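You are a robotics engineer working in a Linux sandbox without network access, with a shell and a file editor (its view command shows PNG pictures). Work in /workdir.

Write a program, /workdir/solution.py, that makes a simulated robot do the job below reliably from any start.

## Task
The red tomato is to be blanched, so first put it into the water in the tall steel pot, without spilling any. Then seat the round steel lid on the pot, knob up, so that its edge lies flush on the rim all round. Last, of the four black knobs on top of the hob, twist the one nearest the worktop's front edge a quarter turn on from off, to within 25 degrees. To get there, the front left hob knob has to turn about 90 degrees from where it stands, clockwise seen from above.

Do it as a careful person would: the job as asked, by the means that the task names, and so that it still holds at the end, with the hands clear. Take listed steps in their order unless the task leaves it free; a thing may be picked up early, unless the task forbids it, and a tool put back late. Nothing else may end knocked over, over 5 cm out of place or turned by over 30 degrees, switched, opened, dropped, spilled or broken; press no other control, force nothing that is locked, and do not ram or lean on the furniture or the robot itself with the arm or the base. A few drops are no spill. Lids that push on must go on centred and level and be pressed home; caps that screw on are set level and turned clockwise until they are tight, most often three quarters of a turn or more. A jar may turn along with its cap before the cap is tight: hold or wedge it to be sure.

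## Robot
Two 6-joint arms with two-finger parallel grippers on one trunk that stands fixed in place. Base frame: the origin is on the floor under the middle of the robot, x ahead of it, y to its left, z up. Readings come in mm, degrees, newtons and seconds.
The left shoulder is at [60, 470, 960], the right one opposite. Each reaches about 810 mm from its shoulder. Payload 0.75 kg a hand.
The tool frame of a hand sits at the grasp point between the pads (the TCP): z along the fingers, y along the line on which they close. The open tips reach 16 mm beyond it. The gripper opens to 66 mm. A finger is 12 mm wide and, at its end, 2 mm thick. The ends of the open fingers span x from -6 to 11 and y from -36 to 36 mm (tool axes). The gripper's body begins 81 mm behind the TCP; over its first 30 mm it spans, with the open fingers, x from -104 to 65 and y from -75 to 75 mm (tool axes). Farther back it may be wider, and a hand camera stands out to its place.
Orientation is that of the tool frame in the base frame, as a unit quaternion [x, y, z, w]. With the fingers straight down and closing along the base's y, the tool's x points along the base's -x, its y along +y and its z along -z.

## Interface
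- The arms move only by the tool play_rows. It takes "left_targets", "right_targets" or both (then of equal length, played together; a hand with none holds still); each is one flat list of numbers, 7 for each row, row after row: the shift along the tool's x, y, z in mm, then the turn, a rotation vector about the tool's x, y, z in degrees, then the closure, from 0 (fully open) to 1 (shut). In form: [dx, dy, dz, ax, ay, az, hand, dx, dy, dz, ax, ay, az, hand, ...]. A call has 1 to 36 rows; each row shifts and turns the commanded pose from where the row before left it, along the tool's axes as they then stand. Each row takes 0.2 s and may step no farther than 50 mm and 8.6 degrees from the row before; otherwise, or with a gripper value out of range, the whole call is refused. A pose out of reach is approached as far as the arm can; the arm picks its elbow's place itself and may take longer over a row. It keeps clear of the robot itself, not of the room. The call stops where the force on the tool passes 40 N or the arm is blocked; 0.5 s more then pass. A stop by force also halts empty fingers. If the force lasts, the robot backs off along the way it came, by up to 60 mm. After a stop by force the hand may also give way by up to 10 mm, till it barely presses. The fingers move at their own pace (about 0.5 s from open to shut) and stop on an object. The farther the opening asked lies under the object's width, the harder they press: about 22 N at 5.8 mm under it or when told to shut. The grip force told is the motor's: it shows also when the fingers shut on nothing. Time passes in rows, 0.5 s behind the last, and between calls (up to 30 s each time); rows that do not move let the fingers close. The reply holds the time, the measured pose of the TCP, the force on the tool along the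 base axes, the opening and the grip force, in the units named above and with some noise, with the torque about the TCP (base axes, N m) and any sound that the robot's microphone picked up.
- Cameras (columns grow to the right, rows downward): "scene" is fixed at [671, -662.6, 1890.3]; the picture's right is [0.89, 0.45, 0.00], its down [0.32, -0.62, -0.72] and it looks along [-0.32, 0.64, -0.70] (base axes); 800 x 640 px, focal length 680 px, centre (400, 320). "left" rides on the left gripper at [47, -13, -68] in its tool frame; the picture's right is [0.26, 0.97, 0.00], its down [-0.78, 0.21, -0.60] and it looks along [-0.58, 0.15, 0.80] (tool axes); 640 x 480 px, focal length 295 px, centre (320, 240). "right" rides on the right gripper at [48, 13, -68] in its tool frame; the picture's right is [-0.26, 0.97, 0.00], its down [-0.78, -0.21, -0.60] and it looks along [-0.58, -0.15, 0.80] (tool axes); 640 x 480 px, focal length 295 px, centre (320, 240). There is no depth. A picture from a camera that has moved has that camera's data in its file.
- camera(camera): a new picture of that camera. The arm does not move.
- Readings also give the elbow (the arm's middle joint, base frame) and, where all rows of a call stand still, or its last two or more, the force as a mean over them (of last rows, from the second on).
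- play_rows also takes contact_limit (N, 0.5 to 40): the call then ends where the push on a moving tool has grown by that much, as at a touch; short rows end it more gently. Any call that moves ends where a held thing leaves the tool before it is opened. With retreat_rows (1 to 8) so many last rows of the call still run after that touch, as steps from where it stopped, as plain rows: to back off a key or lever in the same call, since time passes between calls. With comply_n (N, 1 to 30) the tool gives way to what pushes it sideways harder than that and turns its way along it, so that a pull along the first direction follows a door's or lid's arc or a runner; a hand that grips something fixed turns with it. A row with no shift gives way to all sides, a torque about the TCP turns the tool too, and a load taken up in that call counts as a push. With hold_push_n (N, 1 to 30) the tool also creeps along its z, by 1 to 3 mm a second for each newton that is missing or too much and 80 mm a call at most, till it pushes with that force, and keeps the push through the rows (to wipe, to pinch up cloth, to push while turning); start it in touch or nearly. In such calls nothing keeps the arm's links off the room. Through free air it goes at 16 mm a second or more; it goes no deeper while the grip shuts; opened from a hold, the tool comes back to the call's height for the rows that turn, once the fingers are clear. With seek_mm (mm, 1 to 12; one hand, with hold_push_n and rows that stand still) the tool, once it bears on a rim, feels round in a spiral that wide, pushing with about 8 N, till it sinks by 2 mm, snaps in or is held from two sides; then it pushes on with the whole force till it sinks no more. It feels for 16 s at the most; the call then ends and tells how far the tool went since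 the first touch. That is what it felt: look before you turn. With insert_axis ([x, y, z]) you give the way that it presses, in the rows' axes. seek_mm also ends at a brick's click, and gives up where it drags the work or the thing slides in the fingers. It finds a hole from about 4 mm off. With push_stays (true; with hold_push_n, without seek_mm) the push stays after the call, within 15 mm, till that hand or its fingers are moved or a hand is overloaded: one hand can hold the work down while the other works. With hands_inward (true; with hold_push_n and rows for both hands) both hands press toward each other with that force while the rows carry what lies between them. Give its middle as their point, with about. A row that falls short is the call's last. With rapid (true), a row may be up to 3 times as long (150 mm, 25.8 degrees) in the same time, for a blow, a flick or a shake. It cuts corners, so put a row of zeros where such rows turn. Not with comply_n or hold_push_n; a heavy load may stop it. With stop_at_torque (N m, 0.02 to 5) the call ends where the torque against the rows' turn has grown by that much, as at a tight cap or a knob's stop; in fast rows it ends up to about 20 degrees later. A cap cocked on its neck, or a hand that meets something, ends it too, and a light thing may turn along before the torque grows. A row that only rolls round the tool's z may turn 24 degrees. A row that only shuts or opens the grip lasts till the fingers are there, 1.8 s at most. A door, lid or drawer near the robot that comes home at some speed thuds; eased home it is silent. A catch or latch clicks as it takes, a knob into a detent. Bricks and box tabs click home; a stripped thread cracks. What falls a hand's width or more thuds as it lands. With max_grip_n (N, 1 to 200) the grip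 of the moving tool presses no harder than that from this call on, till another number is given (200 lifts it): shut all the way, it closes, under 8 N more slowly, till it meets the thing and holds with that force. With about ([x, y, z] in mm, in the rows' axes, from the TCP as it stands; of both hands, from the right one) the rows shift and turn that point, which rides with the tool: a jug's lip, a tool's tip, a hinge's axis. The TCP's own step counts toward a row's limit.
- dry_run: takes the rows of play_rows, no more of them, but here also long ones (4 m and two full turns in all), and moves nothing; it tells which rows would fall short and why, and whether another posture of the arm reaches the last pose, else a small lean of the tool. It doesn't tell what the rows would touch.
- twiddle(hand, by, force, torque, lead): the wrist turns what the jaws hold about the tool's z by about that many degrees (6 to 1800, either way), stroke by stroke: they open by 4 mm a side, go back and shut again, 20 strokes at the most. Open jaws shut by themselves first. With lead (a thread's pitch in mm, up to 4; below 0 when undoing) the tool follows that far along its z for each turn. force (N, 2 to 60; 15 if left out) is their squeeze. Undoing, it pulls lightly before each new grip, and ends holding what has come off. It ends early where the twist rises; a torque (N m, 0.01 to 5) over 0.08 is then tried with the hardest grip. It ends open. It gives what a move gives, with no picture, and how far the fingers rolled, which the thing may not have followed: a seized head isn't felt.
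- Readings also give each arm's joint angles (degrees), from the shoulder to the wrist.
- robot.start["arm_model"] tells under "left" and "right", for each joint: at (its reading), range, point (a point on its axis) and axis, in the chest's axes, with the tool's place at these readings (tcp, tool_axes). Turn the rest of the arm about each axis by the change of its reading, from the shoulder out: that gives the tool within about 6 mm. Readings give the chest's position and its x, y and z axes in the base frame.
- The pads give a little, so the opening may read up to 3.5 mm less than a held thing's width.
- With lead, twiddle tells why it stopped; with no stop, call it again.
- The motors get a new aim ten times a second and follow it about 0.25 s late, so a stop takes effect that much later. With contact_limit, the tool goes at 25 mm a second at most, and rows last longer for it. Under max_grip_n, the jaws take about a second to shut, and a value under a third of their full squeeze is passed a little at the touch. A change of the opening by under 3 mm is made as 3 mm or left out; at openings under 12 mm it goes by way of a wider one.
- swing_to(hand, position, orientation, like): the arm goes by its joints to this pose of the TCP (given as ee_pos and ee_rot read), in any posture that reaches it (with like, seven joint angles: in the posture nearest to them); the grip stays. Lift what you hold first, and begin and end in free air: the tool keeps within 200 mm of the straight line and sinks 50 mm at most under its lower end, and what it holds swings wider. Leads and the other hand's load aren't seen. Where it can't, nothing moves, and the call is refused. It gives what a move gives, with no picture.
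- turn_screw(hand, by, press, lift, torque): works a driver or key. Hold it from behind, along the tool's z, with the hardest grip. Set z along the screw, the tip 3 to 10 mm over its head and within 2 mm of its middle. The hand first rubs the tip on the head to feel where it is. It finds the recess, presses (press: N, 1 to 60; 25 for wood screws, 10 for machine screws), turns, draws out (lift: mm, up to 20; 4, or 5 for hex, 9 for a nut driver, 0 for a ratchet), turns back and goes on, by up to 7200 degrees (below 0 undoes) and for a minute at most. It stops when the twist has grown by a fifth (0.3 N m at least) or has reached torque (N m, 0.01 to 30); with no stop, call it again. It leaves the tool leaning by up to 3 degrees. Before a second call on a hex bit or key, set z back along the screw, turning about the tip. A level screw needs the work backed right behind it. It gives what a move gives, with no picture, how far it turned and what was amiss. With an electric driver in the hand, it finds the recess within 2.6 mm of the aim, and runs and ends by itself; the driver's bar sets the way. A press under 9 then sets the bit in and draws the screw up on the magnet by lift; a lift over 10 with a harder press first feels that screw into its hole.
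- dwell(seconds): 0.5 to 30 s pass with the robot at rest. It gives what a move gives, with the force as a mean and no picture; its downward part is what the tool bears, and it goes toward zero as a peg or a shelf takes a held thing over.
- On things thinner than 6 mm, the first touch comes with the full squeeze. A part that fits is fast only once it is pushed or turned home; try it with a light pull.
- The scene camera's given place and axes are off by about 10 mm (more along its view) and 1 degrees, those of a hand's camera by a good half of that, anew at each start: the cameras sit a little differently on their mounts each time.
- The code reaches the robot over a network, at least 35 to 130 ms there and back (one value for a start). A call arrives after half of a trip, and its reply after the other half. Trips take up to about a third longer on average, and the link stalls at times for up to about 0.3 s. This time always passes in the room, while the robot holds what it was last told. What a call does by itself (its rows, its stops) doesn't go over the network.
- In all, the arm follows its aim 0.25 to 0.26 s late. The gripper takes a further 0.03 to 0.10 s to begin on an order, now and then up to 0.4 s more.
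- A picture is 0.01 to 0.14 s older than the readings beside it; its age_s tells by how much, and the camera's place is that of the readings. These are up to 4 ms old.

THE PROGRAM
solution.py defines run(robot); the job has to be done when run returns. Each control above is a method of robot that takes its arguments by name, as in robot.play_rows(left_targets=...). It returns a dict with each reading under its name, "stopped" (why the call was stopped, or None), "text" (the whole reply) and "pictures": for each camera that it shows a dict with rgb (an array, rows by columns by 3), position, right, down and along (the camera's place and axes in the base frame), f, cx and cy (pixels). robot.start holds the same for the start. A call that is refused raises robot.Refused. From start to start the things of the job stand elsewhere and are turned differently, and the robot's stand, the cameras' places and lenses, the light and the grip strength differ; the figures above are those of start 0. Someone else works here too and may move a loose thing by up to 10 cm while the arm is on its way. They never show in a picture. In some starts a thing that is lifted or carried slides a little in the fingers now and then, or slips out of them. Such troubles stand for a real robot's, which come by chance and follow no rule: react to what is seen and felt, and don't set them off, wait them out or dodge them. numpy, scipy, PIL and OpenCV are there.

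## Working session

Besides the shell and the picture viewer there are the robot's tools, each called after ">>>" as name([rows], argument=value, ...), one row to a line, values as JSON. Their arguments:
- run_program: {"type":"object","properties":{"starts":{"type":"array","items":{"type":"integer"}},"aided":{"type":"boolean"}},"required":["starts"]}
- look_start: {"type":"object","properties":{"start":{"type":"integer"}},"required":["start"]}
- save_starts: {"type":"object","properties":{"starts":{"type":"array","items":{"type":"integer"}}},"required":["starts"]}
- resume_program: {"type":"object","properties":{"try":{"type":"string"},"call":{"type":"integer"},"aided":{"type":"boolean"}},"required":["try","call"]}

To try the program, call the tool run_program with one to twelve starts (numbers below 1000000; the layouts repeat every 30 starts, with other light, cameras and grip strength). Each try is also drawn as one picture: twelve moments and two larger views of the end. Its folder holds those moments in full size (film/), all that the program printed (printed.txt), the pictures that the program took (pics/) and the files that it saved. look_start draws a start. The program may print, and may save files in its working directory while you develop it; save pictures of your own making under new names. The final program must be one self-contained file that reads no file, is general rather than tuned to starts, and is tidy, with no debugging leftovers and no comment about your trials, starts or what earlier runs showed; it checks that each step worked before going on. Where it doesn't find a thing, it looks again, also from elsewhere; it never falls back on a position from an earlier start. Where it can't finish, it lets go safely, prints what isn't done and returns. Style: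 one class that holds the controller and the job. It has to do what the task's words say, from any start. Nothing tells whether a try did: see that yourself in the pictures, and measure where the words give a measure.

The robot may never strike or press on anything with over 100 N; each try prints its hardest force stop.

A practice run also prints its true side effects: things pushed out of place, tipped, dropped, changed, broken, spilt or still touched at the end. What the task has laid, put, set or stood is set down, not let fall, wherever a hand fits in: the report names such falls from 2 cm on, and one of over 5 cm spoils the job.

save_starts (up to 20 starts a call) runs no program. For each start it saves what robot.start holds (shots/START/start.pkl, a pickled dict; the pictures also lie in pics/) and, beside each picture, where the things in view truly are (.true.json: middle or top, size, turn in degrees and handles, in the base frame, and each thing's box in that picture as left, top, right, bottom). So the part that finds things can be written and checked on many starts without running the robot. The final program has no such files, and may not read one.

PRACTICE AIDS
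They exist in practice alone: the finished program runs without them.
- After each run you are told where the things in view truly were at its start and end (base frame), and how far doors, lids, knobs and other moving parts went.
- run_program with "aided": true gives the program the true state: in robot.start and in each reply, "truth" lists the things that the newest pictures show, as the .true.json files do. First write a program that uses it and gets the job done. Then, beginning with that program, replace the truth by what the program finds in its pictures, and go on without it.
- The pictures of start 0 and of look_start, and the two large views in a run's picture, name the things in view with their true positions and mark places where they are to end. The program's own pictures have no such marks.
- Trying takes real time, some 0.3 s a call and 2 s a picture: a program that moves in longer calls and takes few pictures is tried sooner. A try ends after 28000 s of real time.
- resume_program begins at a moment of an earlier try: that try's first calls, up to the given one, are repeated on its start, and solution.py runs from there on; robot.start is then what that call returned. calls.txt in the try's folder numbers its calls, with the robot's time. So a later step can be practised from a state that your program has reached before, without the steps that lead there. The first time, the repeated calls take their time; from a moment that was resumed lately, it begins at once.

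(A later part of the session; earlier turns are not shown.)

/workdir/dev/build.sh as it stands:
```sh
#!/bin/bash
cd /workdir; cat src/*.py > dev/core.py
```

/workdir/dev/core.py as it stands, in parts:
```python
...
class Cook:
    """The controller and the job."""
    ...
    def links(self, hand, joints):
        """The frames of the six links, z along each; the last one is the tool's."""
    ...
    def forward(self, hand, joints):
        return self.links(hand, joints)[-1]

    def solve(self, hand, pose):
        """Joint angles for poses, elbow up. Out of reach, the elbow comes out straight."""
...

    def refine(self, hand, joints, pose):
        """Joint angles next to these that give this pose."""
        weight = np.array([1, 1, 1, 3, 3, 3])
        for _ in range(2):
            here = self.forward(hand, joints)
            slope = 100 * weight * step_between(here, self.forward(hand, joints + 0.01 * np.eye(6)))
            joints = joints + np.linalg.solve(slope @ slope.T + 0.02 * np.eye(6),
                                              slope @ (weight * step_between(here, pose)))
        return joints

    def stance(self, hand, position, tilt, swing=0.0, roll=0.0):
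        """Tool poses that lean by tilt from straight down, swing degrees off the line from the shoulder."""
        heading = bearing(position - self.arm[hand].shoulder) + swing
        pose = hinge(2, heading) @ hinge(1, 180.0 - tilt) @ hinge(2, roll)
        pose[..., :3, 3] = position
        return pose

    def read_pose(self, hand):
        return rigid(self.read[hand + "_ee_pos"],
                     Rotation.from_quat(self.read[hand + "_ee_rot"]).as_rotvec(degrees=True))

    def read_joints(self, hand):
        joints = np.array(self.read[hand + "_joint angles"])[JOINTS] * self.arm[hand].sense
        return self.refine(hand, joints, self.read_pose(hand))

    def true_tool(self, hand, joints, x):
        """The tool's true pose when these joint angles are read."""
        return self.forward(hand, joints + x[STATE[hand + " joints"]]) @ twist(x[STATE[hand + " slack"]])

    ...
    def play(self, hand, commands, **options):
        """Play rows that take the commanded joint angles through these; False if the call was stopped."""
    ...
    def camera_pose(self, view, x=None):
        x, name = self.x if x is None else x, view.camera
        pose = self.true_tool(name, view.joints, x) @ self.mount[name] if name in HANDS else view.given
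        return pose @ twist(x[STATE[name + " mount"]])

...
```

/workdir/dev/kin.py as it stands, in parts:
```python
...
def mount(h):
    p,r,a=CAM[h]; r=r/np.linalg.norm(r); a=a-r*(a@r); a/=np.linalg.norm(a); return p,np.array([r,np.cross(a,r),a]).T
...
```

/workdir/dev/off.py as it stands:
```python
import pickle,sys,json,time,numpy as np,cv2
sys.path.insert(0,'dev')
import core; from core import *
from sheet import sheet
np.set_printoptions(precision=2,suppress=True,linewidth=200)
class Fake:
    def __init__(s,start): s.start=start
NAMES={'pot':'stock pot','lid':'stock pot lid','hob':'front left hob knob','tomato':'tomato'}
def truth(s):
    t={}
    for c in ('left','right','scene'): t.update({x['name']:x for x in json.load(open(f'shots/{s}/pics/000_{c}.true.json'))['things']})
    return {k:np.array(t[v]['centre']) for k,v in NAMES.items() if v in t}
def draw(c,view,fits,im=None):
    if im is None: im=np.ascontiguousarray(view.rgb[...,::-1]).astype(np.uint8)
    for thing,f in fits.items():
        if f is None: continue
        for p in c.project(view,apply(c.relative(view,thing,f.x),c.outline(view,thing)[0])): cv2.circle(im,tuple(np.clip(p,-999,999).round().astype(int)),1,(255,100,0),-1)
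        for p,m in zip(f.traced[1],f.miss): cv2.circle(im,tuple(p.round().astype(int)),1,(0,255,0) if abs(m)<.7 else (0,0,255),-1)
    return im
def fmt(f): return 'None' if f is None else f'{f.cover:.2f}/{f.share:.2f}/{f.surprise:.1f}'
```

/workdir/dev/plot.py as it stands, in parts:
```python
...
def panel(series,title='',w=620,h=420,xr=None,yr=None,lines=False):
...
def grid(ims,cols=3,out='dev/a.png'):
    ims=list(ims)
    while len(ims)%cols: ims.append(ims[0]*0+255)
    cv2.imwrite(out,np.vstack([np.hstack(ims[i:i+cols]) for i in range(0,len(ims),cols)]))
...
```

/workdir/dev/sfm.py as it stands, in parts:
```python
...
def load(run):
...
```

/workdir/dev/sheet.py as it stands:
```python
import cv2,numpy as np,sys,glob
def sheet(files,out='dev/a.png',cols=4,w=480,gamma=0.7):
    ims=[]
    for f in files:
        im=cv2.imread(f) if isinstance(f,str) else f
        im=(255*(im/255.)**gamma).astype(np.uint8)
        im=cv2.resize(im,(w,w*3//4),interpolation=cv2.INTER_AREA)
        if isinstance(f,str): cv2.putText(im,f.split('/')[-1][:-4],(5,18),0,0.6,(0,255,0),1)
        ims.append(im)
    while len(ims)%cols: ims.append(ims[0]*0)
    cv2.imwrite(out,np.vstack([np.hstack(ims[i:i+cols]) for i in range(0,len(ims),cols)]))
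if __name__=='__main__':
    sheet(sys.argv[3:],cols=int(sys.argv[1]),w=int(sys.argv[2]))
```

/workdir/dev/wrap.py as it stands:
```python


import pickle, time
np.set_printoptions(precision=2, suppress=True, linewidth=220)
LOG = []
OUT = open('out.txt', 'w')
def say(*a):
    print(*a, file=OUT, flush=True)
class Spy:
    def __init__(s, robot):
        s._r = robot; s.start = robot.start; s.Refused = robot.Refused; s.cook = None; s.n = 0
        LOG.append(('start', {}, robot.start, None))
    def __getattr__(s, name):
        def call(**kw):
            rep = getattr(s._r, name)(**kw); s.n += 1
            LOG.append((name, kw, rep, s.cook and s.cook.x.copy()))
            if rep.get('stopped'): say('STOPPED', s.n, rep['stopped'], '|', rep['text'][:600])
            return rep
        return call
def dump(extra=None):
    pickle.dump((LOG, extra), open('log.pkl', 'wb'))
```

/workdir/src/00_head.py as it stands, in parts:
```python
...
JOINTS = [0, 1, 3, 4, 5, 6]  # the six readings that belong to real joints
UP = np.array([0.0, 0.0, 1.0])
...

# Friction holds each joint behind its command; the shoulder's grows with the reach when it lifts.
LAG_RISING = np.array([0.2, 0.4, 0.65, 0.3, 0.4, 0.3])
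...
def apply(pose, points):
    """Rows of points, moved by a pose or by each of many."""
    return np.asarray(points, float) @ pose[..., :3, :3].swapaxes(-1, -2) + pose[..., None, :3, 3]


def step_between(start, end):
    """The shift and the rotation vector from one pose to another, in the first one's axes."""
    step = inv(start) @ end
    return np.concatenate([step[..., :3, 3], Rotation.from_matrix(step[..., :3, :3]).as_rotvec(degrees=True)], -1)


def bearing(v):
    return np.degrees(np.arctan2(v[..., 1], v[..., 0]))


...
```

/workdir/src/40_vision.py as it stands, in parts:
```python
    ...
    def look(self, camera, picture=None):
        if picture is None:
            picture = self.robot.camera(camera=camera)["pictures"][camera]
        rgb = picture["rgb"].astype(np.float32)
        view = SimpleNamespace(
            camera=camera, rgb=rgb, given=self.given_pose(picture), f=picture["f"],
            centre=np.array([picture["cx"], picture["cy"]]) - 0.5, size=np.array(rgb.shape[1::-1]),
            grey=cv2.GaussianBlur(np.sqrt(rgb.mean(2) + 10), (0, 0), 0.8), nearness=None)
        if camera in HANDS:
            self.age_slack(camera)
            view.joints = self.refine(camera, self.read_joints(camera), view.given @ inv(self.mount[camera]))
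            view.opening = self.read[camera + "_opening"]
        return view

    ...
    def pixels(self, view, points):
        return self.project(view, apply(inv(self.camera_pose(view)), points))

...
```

View /workdir/dev/a.png

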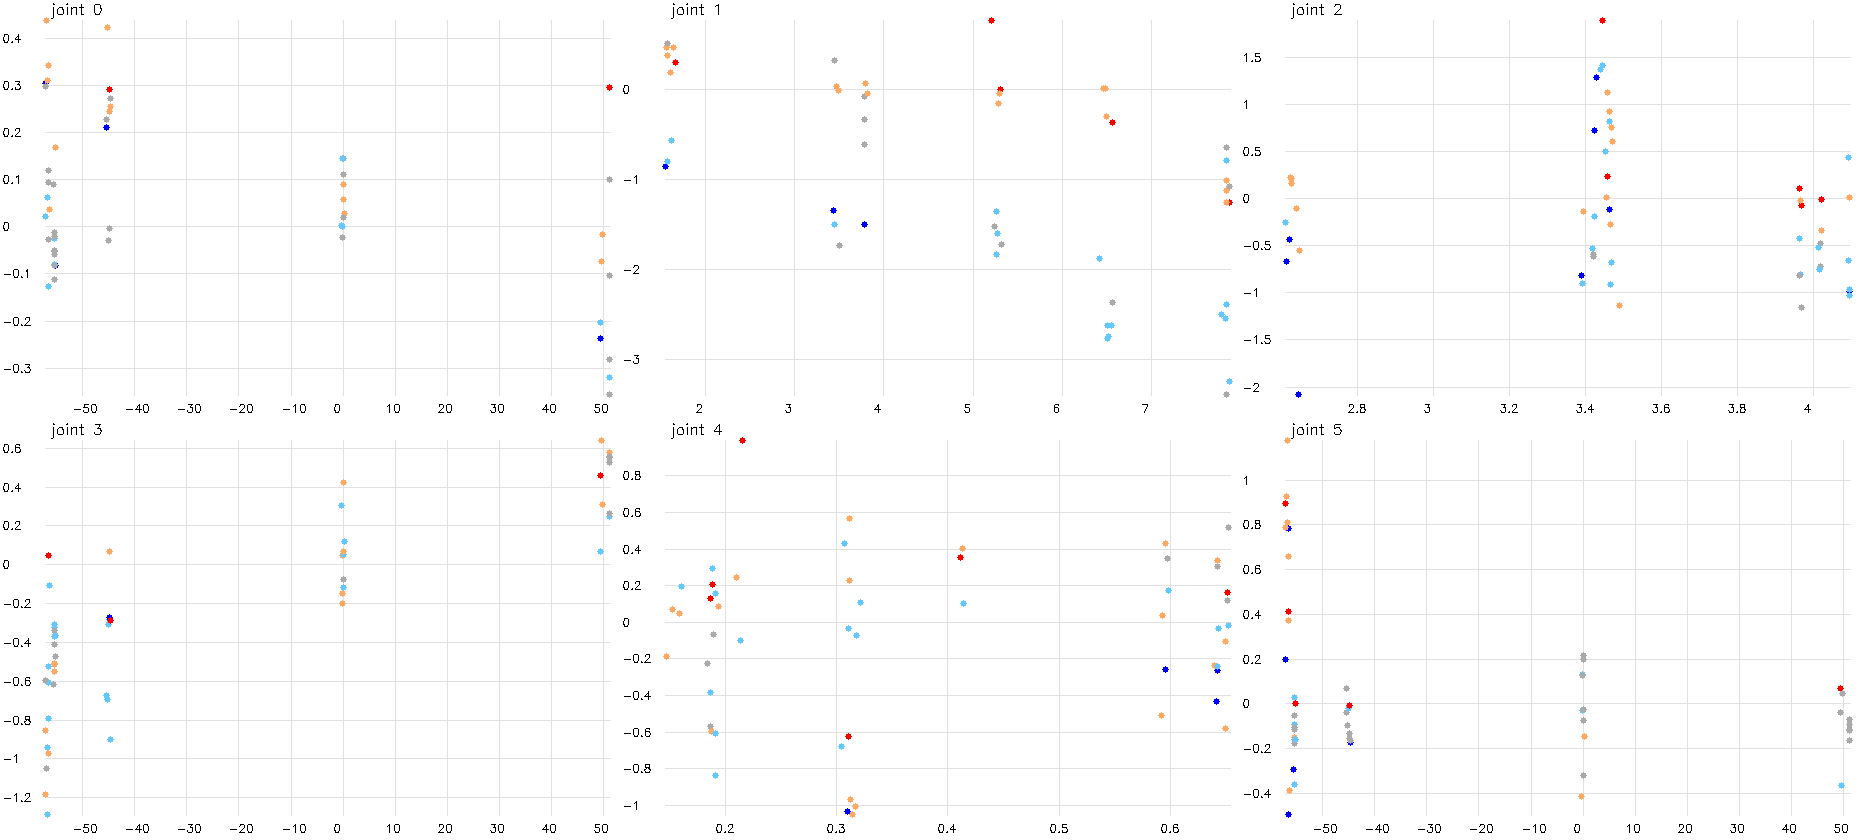

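```bash
cd /workdir; python - <<'E'
s=open('src/20_kin.py').read()
a=s.index('    def refine');b=s.index('    def stance')
s=s[:a]+'''    def refine(self, hand, joints, pose, stiffness=0.02):
        """Joint angles next to these that give this pose; stiffness holds them to where they are."""
        weight, change = np.array([1, 1, 1, 2, 2, 2]), np.zeros(6)
        for _ in range(2):
            here = self.forward(hand, joints + change)
            slope = 100 * weight * step_between(here, self.forward(hand, joints + change + 0.01 * np.eye(6)))
            change += np.linalg.solve(slope @ slope.T + stiffness * np.eye(6),
                                      slope @ (weight * step_between(here, pose)) - stiffness * change)
        return joints + change

'''+s[b:]
s=s.replace("return self.refine(hand, joints, self.read_pose(hand))","return self.refine(hand, joints, self.read_pose(hand), READING_STIFFNESS)")
open('src/20_kin.py','w').write(s)
s=open('src/40_vision.py').read()
s=s.replace("view.joints = self.refine(camera, self.read_joints(camera), view.given @ inv(self.mount[camera]))","view.joints = self.refine(camera, self.read_joints(camera), view.given @ inv(self.mount[camera]),\n                                      READING_STIFFNESS)")
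open('src/40_vision.py','w').write(s)
s=open('src/00_head.py').read()
s=s.replace("# Friction holds","READING_STIFFNESS = 6.0  # weight of the joint readings against the reading of the tool's pose\n# Friction holds")
open('src/00_head.py','w').write(s)
E
cat > dev/e4.py <<'E'
def run(robot):
    spy = Spy(robot); c = spy.cook = Cook(spy); D = []; h = 'left'
    def swing(q):
        g = c.forward(h, q); like = np.insert(q * c.arm[h].sense, 2, 0)
        c.read.update(spy.swing_to(hand=h, position=g[:3, 3].tolist(), orientation=Rotation.from_matrix(g[:3, :3]).as_quat().tolist(), like=like.tolist())); c.command[h] = q
        say('swing', q, c.read_joints(h) - q, c.read['clock'], c.read['text'][-200:])
    def rec(tag):
        D.append((tag, c.command[h].copy(), c.read_joints(h), np.array(c.read[h + '_joint angles'])[JOINTS] * c.arm[h].sense, c.read['clock'], c.read[h + '_wrist_force']))
    try:
        swing(c.solve(h, c.stance(h, np.array([300., 470, 1260]), 40)))
        for k, (p, t) in enumerate((((330., 60, 1200), 35), ((385., -93, 1200), 62))):
            q = c.solve(h, c.stance(h, np.array(p), t)); swing(q); rec((k, 'start'))
            amp = np.array([.6, 2.4, 1.6, 1, 1, 1])
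            for s in np.r_[np.linspace(0, 1, 13)[1:], np.linspace(1, -1, 25)[1:], np.linspace(-1, 1, 25)[1:]]:
                c.play(h, [q + s * amp] * 2); rec((k, 'ramp'))
            for s in (-1, 1, -2, 2):
                c.play(h, [q + s * amp]); rec((k, 'step'))
                for _ in range(4): c.play(h, [q + s * amp]); rec((k, 'step'))
                c.read.update(spy.dwell(seconds=5)); rec((k, 'step'))
    finally:
        dump(D)
E
dev/build.sh; cat dev/core.py dev/wrap.py dev/e4.py > solution.py; python -c "import solution"; rm -f out.txt
```

```text
(no output)
```

>>> run_program(starts=[0], aided=true)

```text
start 0: the program ran to its end; ended at 207 s after 171 calls; force stops 0; side effects: none; picture: runs/006_start0/film.png
truly, at the start (base frame, mm): tomato middle [294.0, 161.0, 955.0], turned -91.0 degrees; stock pot middle [461.0, 353.0, 1032.0], turned 175.0 degrees; stock pot lid middle [411.0, 726.0, 960.0], turned 107.0 degrees; front left hob knob middle [375.0, -18.0, 945.0], turned to 0.0 degrees (shut 0.0, open 165.0); dial middle [500.0, -200.0, 978.0], turned to 0.0 degrees (shut 0.0, open 355.0); kitchen timer middle [500.0, -200.0, 947.0], turned -90.0 degrees; oven glove middle [239.0, 225.0, 767.0], turned -90.0 degrees
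truly, at the end (base frame, mm): tomato middle [294.0, 161.0, 955.0], turned -91.0 degrees; stock pot middle [461.0, 353.0, 1032.0], turned 175.0 degrees; stock pot lid middle [411.0, 726.0, 960.0], turned 107.0 degrees; front left hob knob middle [375.0, -18.0, 945.0], turned to 0.0 degrees (shut 0.0, open 165.0); back left hob knob middle [437.0, -18.0, 945.0], turned to 0.0 degrees (shut 0.0, open 165.0); dial middle [500.0, -200.0, 978.0], turned to 0.0 degrees (shut 0.0, open 355.0); back right hob knob middle [499.0, -18.0, 945.0], turned to 0.0 degrees (shut 0.0, open 165.0); kitchen timer middle [500.0, -200.0, 947.0], turned -90.0 degrees; front right hob knob middle [561.0, -18.0, 945.0], turned to 0.0 degrees (shut 0.0, open 165.0)
truly, parts that move: front left hob knob turns from 0 (shut) to 165 (open) degrees: 0 at the start, 0 to 0 on the way, 0 at the end; dial turns from 0 (shut) to 355 (open) degrees: 0 at the start, 0 to 0 on the way, 0 at the end; back left hob knob turns from 0 (shut) to 165 (open) degrees: 0 at the start, 0 to 0 on the way, 0 at the end; back right hob knob turns from 0 (shut) to 165 (open) degrees: 0 at the start, 0 to 0 on the way, 0 at the end; front right hob knob turns from 0 (shut) to 165 (open) degrees: 0 at the start, 0 to 0 on the way, 0 at the end
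```

```bash
cd /workdir; cut -c1-120 runs/006_start0/out.txt | grep swing; cat > dev/t5.py <<'E'
from off import *
from plot import *
LOG,D=pickle.load(open('runs/006_start0/log.pkl','rb'))
ims=[]
for j in range(6):
    S=[]
    for k,col in((0,(255,0,0)),(1,(0,0,255))):
        q=[d[1] for d in D if d[0]==(k,'start')][0]
        R=[d for d in D if d[0]==(k,'ramp')]
        S.append(([d[1][j]-q[j] for d in R],[d[2][j]-q[j] for d in R],col))
    ims.append(panel(S,f'joint {j} read vs cmd',lines=True))
grid(ims)
for d in D:
    if d[0]==(1,'step'): print(d[4],d[1]-d[2],d[1]-d[3],d[5])
E
python dev/t5.py
```

```text
swing [  0.   -36.56  90.51   0.    86.05   0.  ] [ 0.14  0.77  0.07 -0.2   0.31  0.15] 1.2  0.0
swing [-56.62   7.66  59.96   0.    77.38  -0.  ] [ 0.25  0.03  1.04 -0.12  0.32 -0.12] 3.1  0.1
swing [-60.    26.83  45.12   0.    46.05  -0.  ] [ 0.18  0.31  0.84 -0.1   0.8   0.28] 105.8 0.1
167.5 [-0.19 -2.25 -1.99  0.1   0.46 -0.39] [-0.2  -2.27 -1.98  0.1   0.45 -0.4 ] [0.8, 0.4, -7.4]
168.3 [-0.18 -2.23 -1.82  0.18  0.45 -0.4 ] [-0.2  -2.17 -1.78  0.2   0.45 -0.4 ] [-0.3, 0.5, -7.1]
169.1 [-0.17 -2.21 -1.76  0.18  0.46 -0.4 ] [-0.2  -2.17 -1.78  0.2   0.45 -0.4 ] [-0.1, -0.1, -5.4]
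169.9 [-0.16 -2.17 -1.74  0.19  0.5  -0.41] [-0.2  -2.17 -1.78  0.2   0.45 -0.4 ] [1.2, -1.5, -6.5]
170.7 [-0.15 -2.15 -1.69  0.22  0.46 -0.42] [-0.2  -2.17 -1.68  0.2   0.45 -0.4 ] [1.0, -2.6, -5.3]
176.3 [-0.12 -2.03 -1.47  0.2   0.49 -0.4 ] [-0.1  -1.97 -1.48  0.2   0.45 -0.4 ] [3.7, -5.2, -0.5]
177.3 [-0.01 -0.13 -0.37  0.39  0.28 -0.27] [ 0.   -0.07 -0.38  0.4   0.25 -0.3 ] [1.3, -3.4, 5.5]
178.2 [-0.04 -0.22 -0.68  0.29  0.2  -0.32] [ 0.   -0.17 -0.68  0.3   0.15 -0.3 ] [-5.1, 7.5, -2.9]
179.0 [-0.05 -0.25 -0.66  0.32  0.17 -0.38] [ 0.   -0.27 -0.68  0.3   0.15 -0.4 ] [-4.0, 7.4, -1.3]
179.8 [-0.06 -0.26 -0.67  0.34  0.17 -0.39] [-0.1  -0.27 -0.68  0.3   0.15 -0.4 ] [-4.9, 6.5, -1.7]
180.6 [-0.07 -0.28 -0.68  0.34  0.18 -0.39] [-0.1  -0.27 -0.68  0.3   0.15 -0.4 ] [-5.4, 5.8, -1.6]
186.2 [-0.1  -0.36 -0.76  0.29  0.09 -0.39] [-0.1  -0.37 -0.78  0.3   0.05 -0.4 ] [-3.7, 6.1, -1.4]
187.6 [-0.22 -2.24 -1.74 -0.19  0.18 -0.16] [-0.2  -2.27 -1.78 -0.2   0.15 -0.2 ] [0.6, 0.0, -7.0]
188.4 [-0.21 -2.24 -1.64 -0.2   0.22 -0.18] [-0.2  -2.27 -1.68 -0.2   0.15 -0.2 ] [1.1, -0.8, -6.0]
189.2 [-0.21 -2.22 -1.58 -0.2   0.19 -0.18] [-0.2  -2.17 -1.58 -0.2   0.15 -0.2 ] [0.7, 0.2, -5.3]
190.0 [-0.19 -2.18 -1.55 -0.17  0.21 -0.18] [-0.2  -2.17 -1.58 -0.2   0.15 -0.2 ] [0.7, -1.9, -5.6]
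190.8 [-0.21 -2.15 -1.46 -0.18  0.27 -0.16] [-0.2  -2.17 -1.48 -0.2   0.25 -0.2 ] [0.0, 2.3, -7.9]
196.4 [-0.18 -2.   -1.21 -0.09  0.25 -0.12] [-0.2  -1.97 -1.18 -0.1   0.25 -0.1 ] [1.5, -3.9, -2.9]
197.8 [ 0.12  0.19 -0.87  0.13  0.47  0.13] [ 0.1   0.23 -0.88  0.1   0.45  0.1 ] [2.5, -3.2, 5.9]
198.6 [ 0.12  0.11 -1.06  0.02  0.5   0.14] [ 0.1   0.13 -1.08  0.    0.45  0.1 ] [-2.1, 0.9, 3.9]
199.4 [ 0.12  0.09 -1.08 -0.02  0.47  0.11] [ 0.1   0.13 -1.08  0.    0.45  0.1 ] [-2.0, 2.0, 2.8]
200.2 [ 0.1   0.06 -1.07 -0.02  0.46  0.11] [ 0.1   0.03 -1.08  0.    0.45  0.1 ] [-1.6, 1.4, 2.9]
201.1 [ 0.09  0.06 -1.1  -0.02  0.45  0.11] [ 0.1   0.03 -1.08  0.    0.45  0.1 ] [-1.8, 2.5, 2.4]
206.7 [ 0.08 -0.07 -1.16 -0.02  0.4   0.11] [ 0.1  -0.07 -1.18  0.    0.35  0.1 ] [-2.5, 3.2, 1.2]
```

View /workdir/dev/a.png

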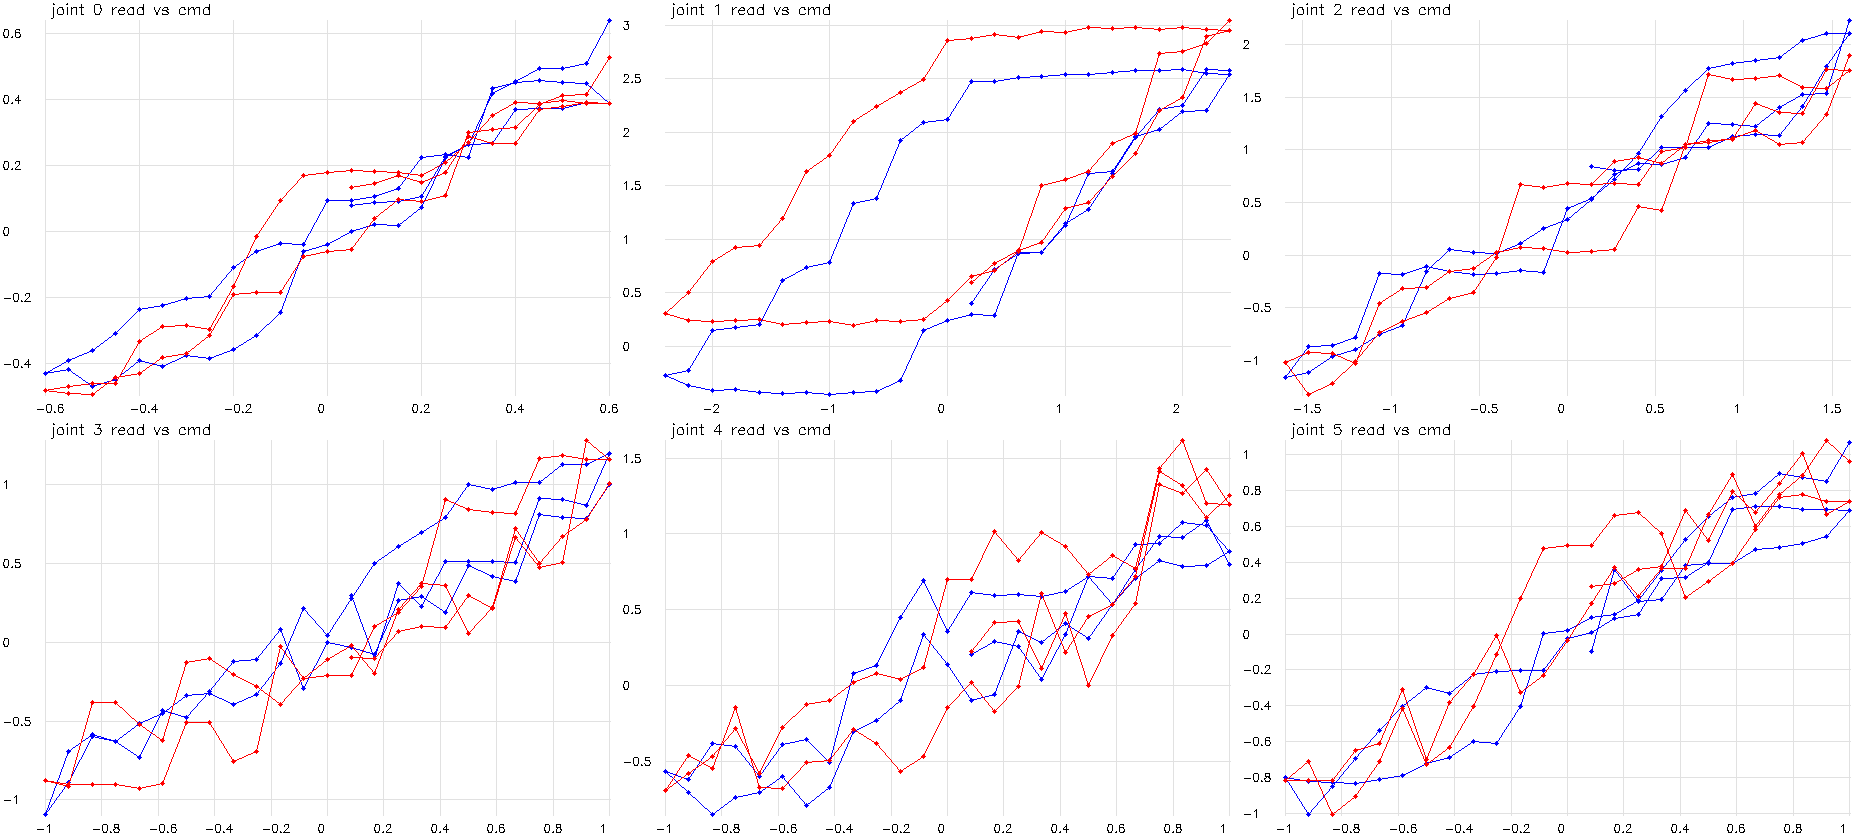

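```bash
cd /workdir; cat > dev/t5.py <<'E'
from off import *
from plot import *
LOG,D=pickle.load(open('runs/006_start0/log.pkl','rb'));c=Cook(Fake(LOG[0][2]))
ims=[]
for k in(0,1):
    R=[d for d in D if d[0]==(k,'ramp')]
    L=np.array([d[2]-d[1] for d in R]);n=np.arange(len(L))
    cols=[(0,0,0),(255,0,0),(0,160,0),(0,0,255),(255,0,255),(0,160,200)]
    ims.append(panel([(n,L[:,j],cols[j]) for j in(0,3,5)],'read-cmd: waist k, roll r, spin y',lines=True,w=940))
    ims.append(panel([(n,L[:,j],cols[j]) for j in(1,2,4)],'read-cmd: sh b, elbow g, pitch m',lines=True,w=940))
    E=np.array([step_between(c.forward('left',d[1]+[0,l[1],0,0,0,0]),c.forward('left',d[2])) for d,l in zip(R,L)])
    print(E.std(0),L.std(0));print(np.corrcoef(np.diff(L,axis=0).T).round(1))
grid(ims,2)
E
python dev/t5.py
```

```text
[1.28 1.02 1.19 0.19 0.31 0.1 ] [0.09 0.81 0.23 0.18 0.23 0.15]
[[ 1.   0.3  0.2 -0.4  0.1  0.6]
 [ 0.3  1.  -0.3 -0.1  0.7  0.3]
 [ 0.2 -0.3  1.   0.  -0.5  0.1]
 [-0.4 -0.1  0.   1.   0.  -0.4]
 [ 0.1  0.7 -0.5  0.   1.   0.2]
 [ 0.6  0.3  0.1 -0.4  0.2  1. ]]
[1.36 1.14 0.97 0.19 0.24 0.13] [0.09 0.98 0.26 0.24 0.32 0.2 ]
[[ 1.   0.1  0.2 -0.4  0.   0.3]
 [ 0.1  1.  -0.3  0.1  0.5  0. ]
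 [ 0.2 -0.3  1.   0.2 -0.6 -0.2]
 [-0.4  0.1  0.2  1.  -0.  -0.7]
 [ 0.   0.5 -0.6 -0.   1.   0.2]
 [ 0.3  0.  -0.2 -0.7  0.2  1. ]]
```

View /workdir/dev/a.png

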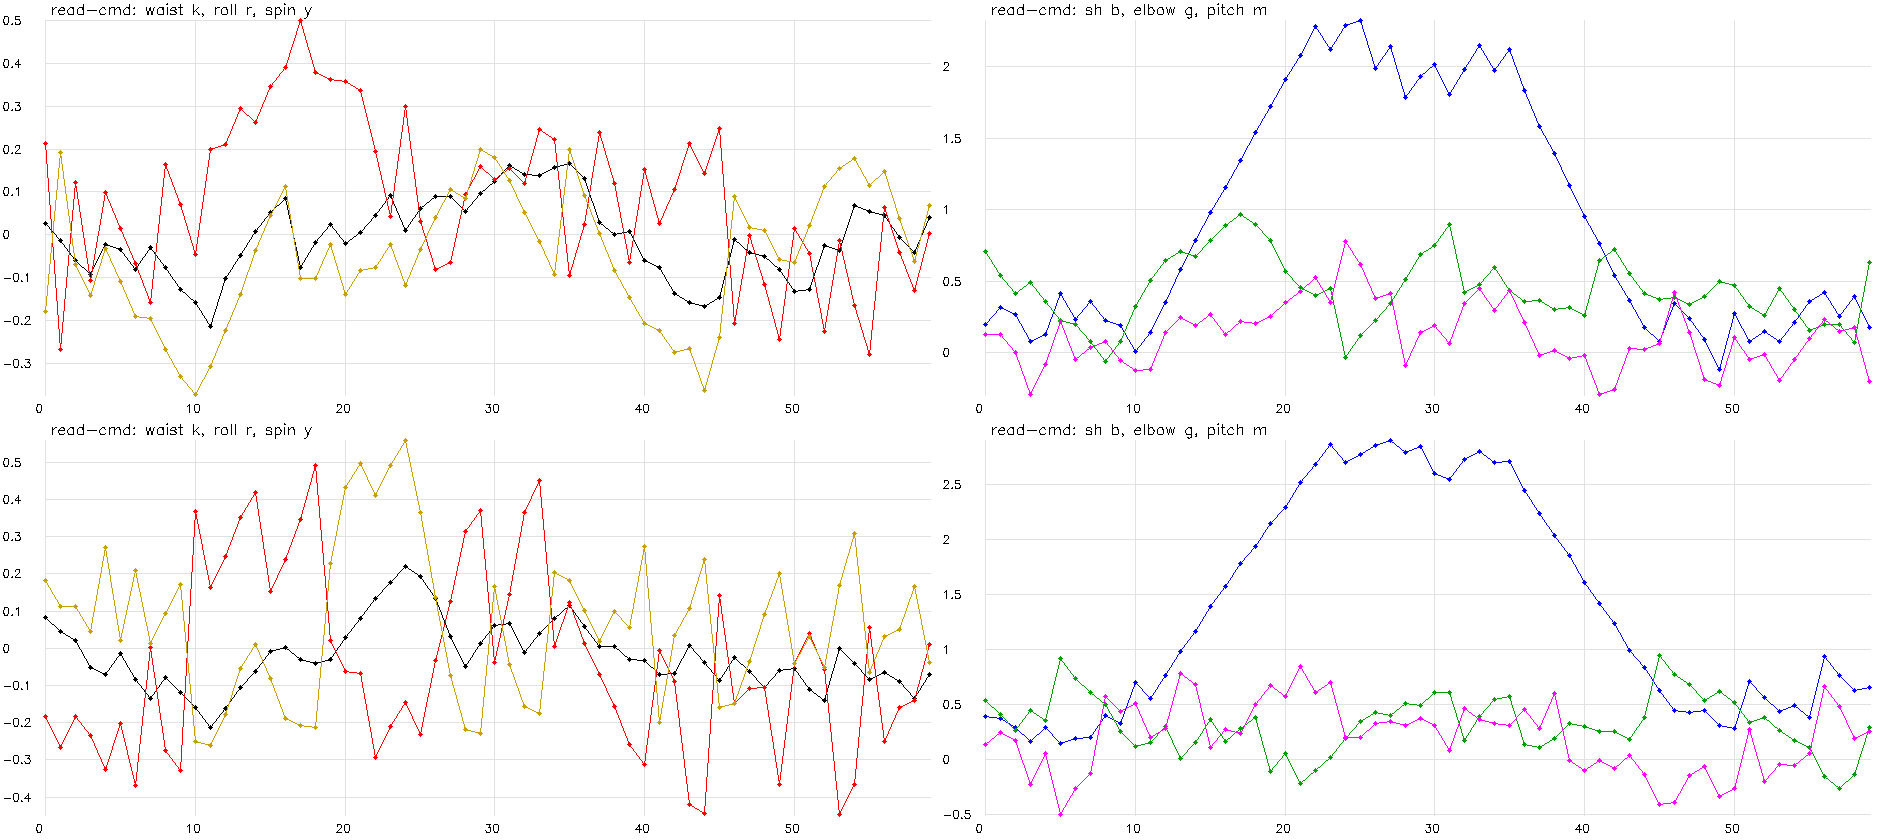

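```bash
cd /workdir
cat > dev/t6.py <<'E'
from off import *
LOG,(V,DR,x)=pickle.load(open('runs/005_start0/log.pkl','rb'));c=Cook(Fake(LOG[0][2]));c.x=x;print(x.reshape(-1,6))
ims=[]
for tag,cam,rgb,given,f,centre,J,O in V:
    if tag!='hand' or cam!='right': continue
    v=SimpleNamespace(camera=cam,given=given,f=f,centre=centre,joints=J['right'])
    im=(255*(rgb[...,::-1]/255.)**.55).astype(np.uint8);im=cv2.resize(im,None,fx=1.5,fy=1.5)
    T=c.true_tool('left',J['left'],x)
    def ln(P,col):
        p=(c.pixels(v,P)*1.5+.25).round().astype(np.int32);cv2.polylines(im,[p],False,col,1)
    ln(apply(T,[(0,0,16),(0,0,-200)]),(0,255,0));ln(apply(T,[(-104,0,-81),(65,0,-81),(65,0,-111),(-104,0,-111),(-104,0,-81)]),(0,0,255));ln(apply(T,[(0,-75,-81),(0,75,-81),(0,75,-111),(0,-75,-111),(0,-75,-81)]),(255,100,0))
    F=c.links('left',J['left']+x[:6]);ln(np.array([f[:3,3] for f in F[1:4]]),(0,255,255))
    ims.append(im[::-1,::-1])
cv2.imwrite('dev/a.png',np.vstack([np.hstack([ims[0],ims[1]]),np.hstack([ims[2],ims[5]])]))
E
python dev/t6.py
```

```text
[[   0.03    0.19    0.16    0.84    1.43   -0.46]
 [  -7.35    3.74    3.03   -0.1     0.03   -0.16]
 [   0.06   -0.12    0.06    0.04    0.06    0.01]
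 [   1.26   -0.01    0.29   -1.46   -1.09   -5.13]
 [  -1.26    5.15    4.08   -0.74    0.05    0.44]
 [   0.02   -0.     -0.      0.     -0.     -0.01]
 [   6.31    0.71    2.34   -0.52    0.2    -0.71]
 [ 373.27  -17.11  936.     -0.02    0.01    0.08]
 [ 458.85  353.11 1127.04    0.01   -0.01    0.  ]
 [ 408.45  725.91  941.     -0.      0.      0.  ]]
```

View /workdir/dev/a.png

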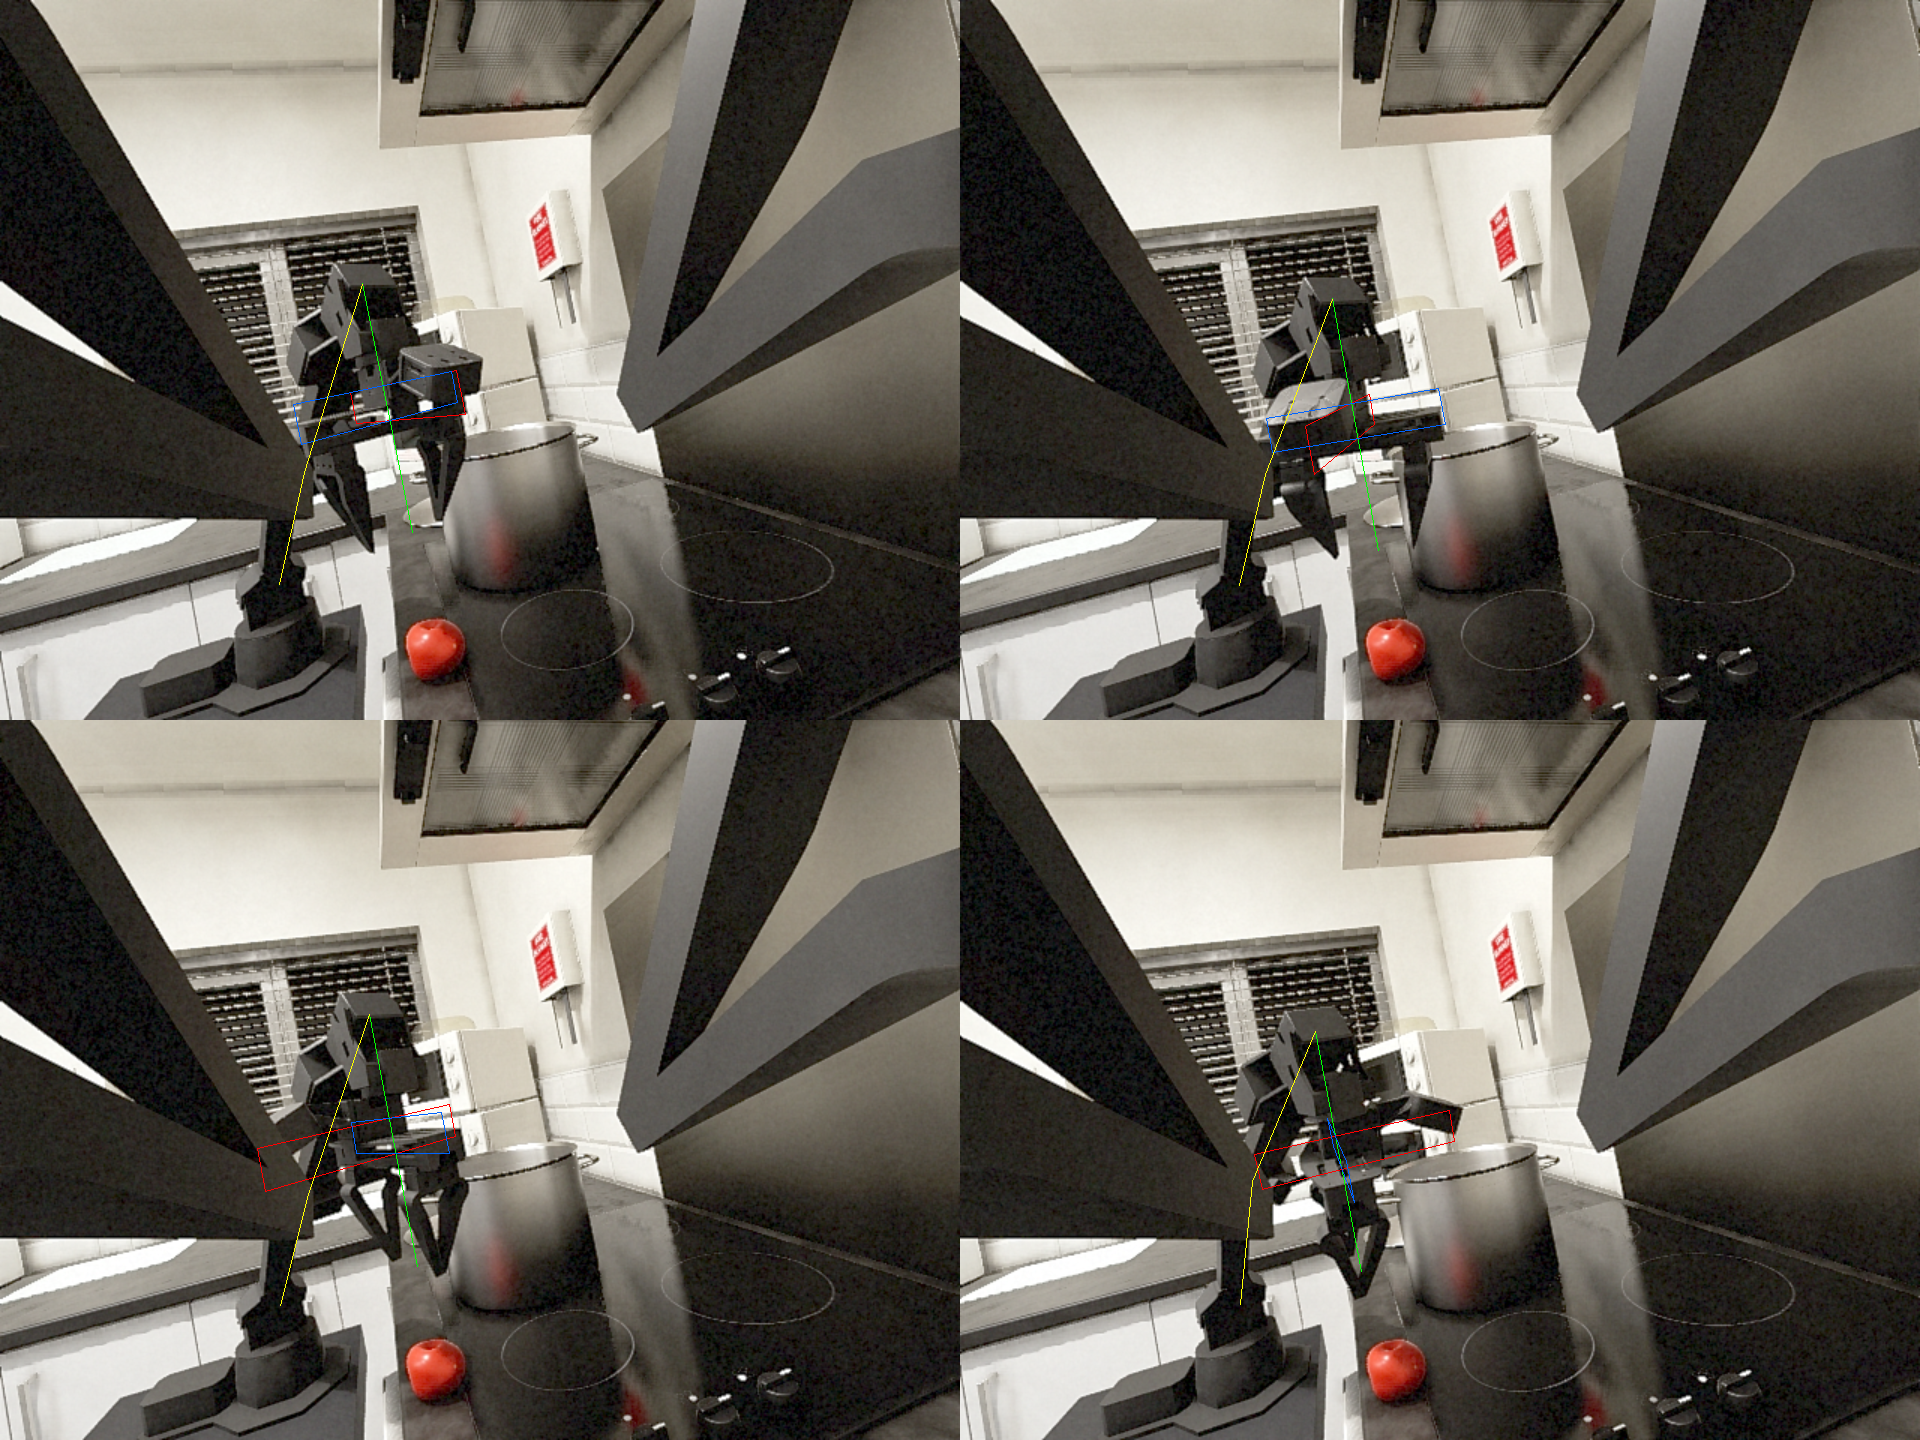

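```bash
cd /workdir; cat > dev/t6.py <<'E'
from off import *
LOG,(V,DR,x)=pickle.load(open('runs/005_start0/log.pkl','rb'));c=Cook(Fake(LOG[0][2]));c.x=x
ims=[]
for tag,cam,rgb,given,f,centre,J,O in V:
    if tag!='hand': continue
    v=SimpleNamespace(camera=cam,given=given,f=f,centre=centre,joints=J['right'])
    T=c.true_tool('left',J['left'],x)
    e=apply(inv(T),c.camera_pose(v)[None,:3,3])[0];az=bearing(e)
    a=np.array([1.,0,0]) if abs(e[1])>abs(e[0]) else np.array([0,1.,0])
    k=1.6;u,t=np.meshgrid(np.arange(-150*k,150*k)/k,np.arange(-260*k,40*k)/k)
    px=c.pixels(v,apply(T,u[...,None]*a+t[...,None]*UP).reshape(-1,3)).reshape(*u.shape,2)
    im=cv2.remap(rgb[...,::-1].copy(),px[...,0].astype('f'),px[...,1].astype('f'),cv2.INTER_CUBIC);im=(255*np.clip(im/200.,0,1)**.45).astype(np.uint8)
    for g in range(-150,151,50): im[:,min(479,int((g+150)*k))]=(0,200,0)
    for g in range(-250,40,50): im[int((g+260)*k)]=(0,200,0)
    cv2.putText(im,f'{cam} {"x" if a[0] else "y"} eye {e.round()}',(3,15),0,.5,(0,0,255));ims.append(im)
while len(ims)%4: ims.append(ims[0]*0)
cv2.imwrite('dev/a.png',np.vstack([np.hstack(ims[i:i+4]) for i in range(0,len(ims),4)]))
E
python dev/t6.py
```

```text
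(no output)
```

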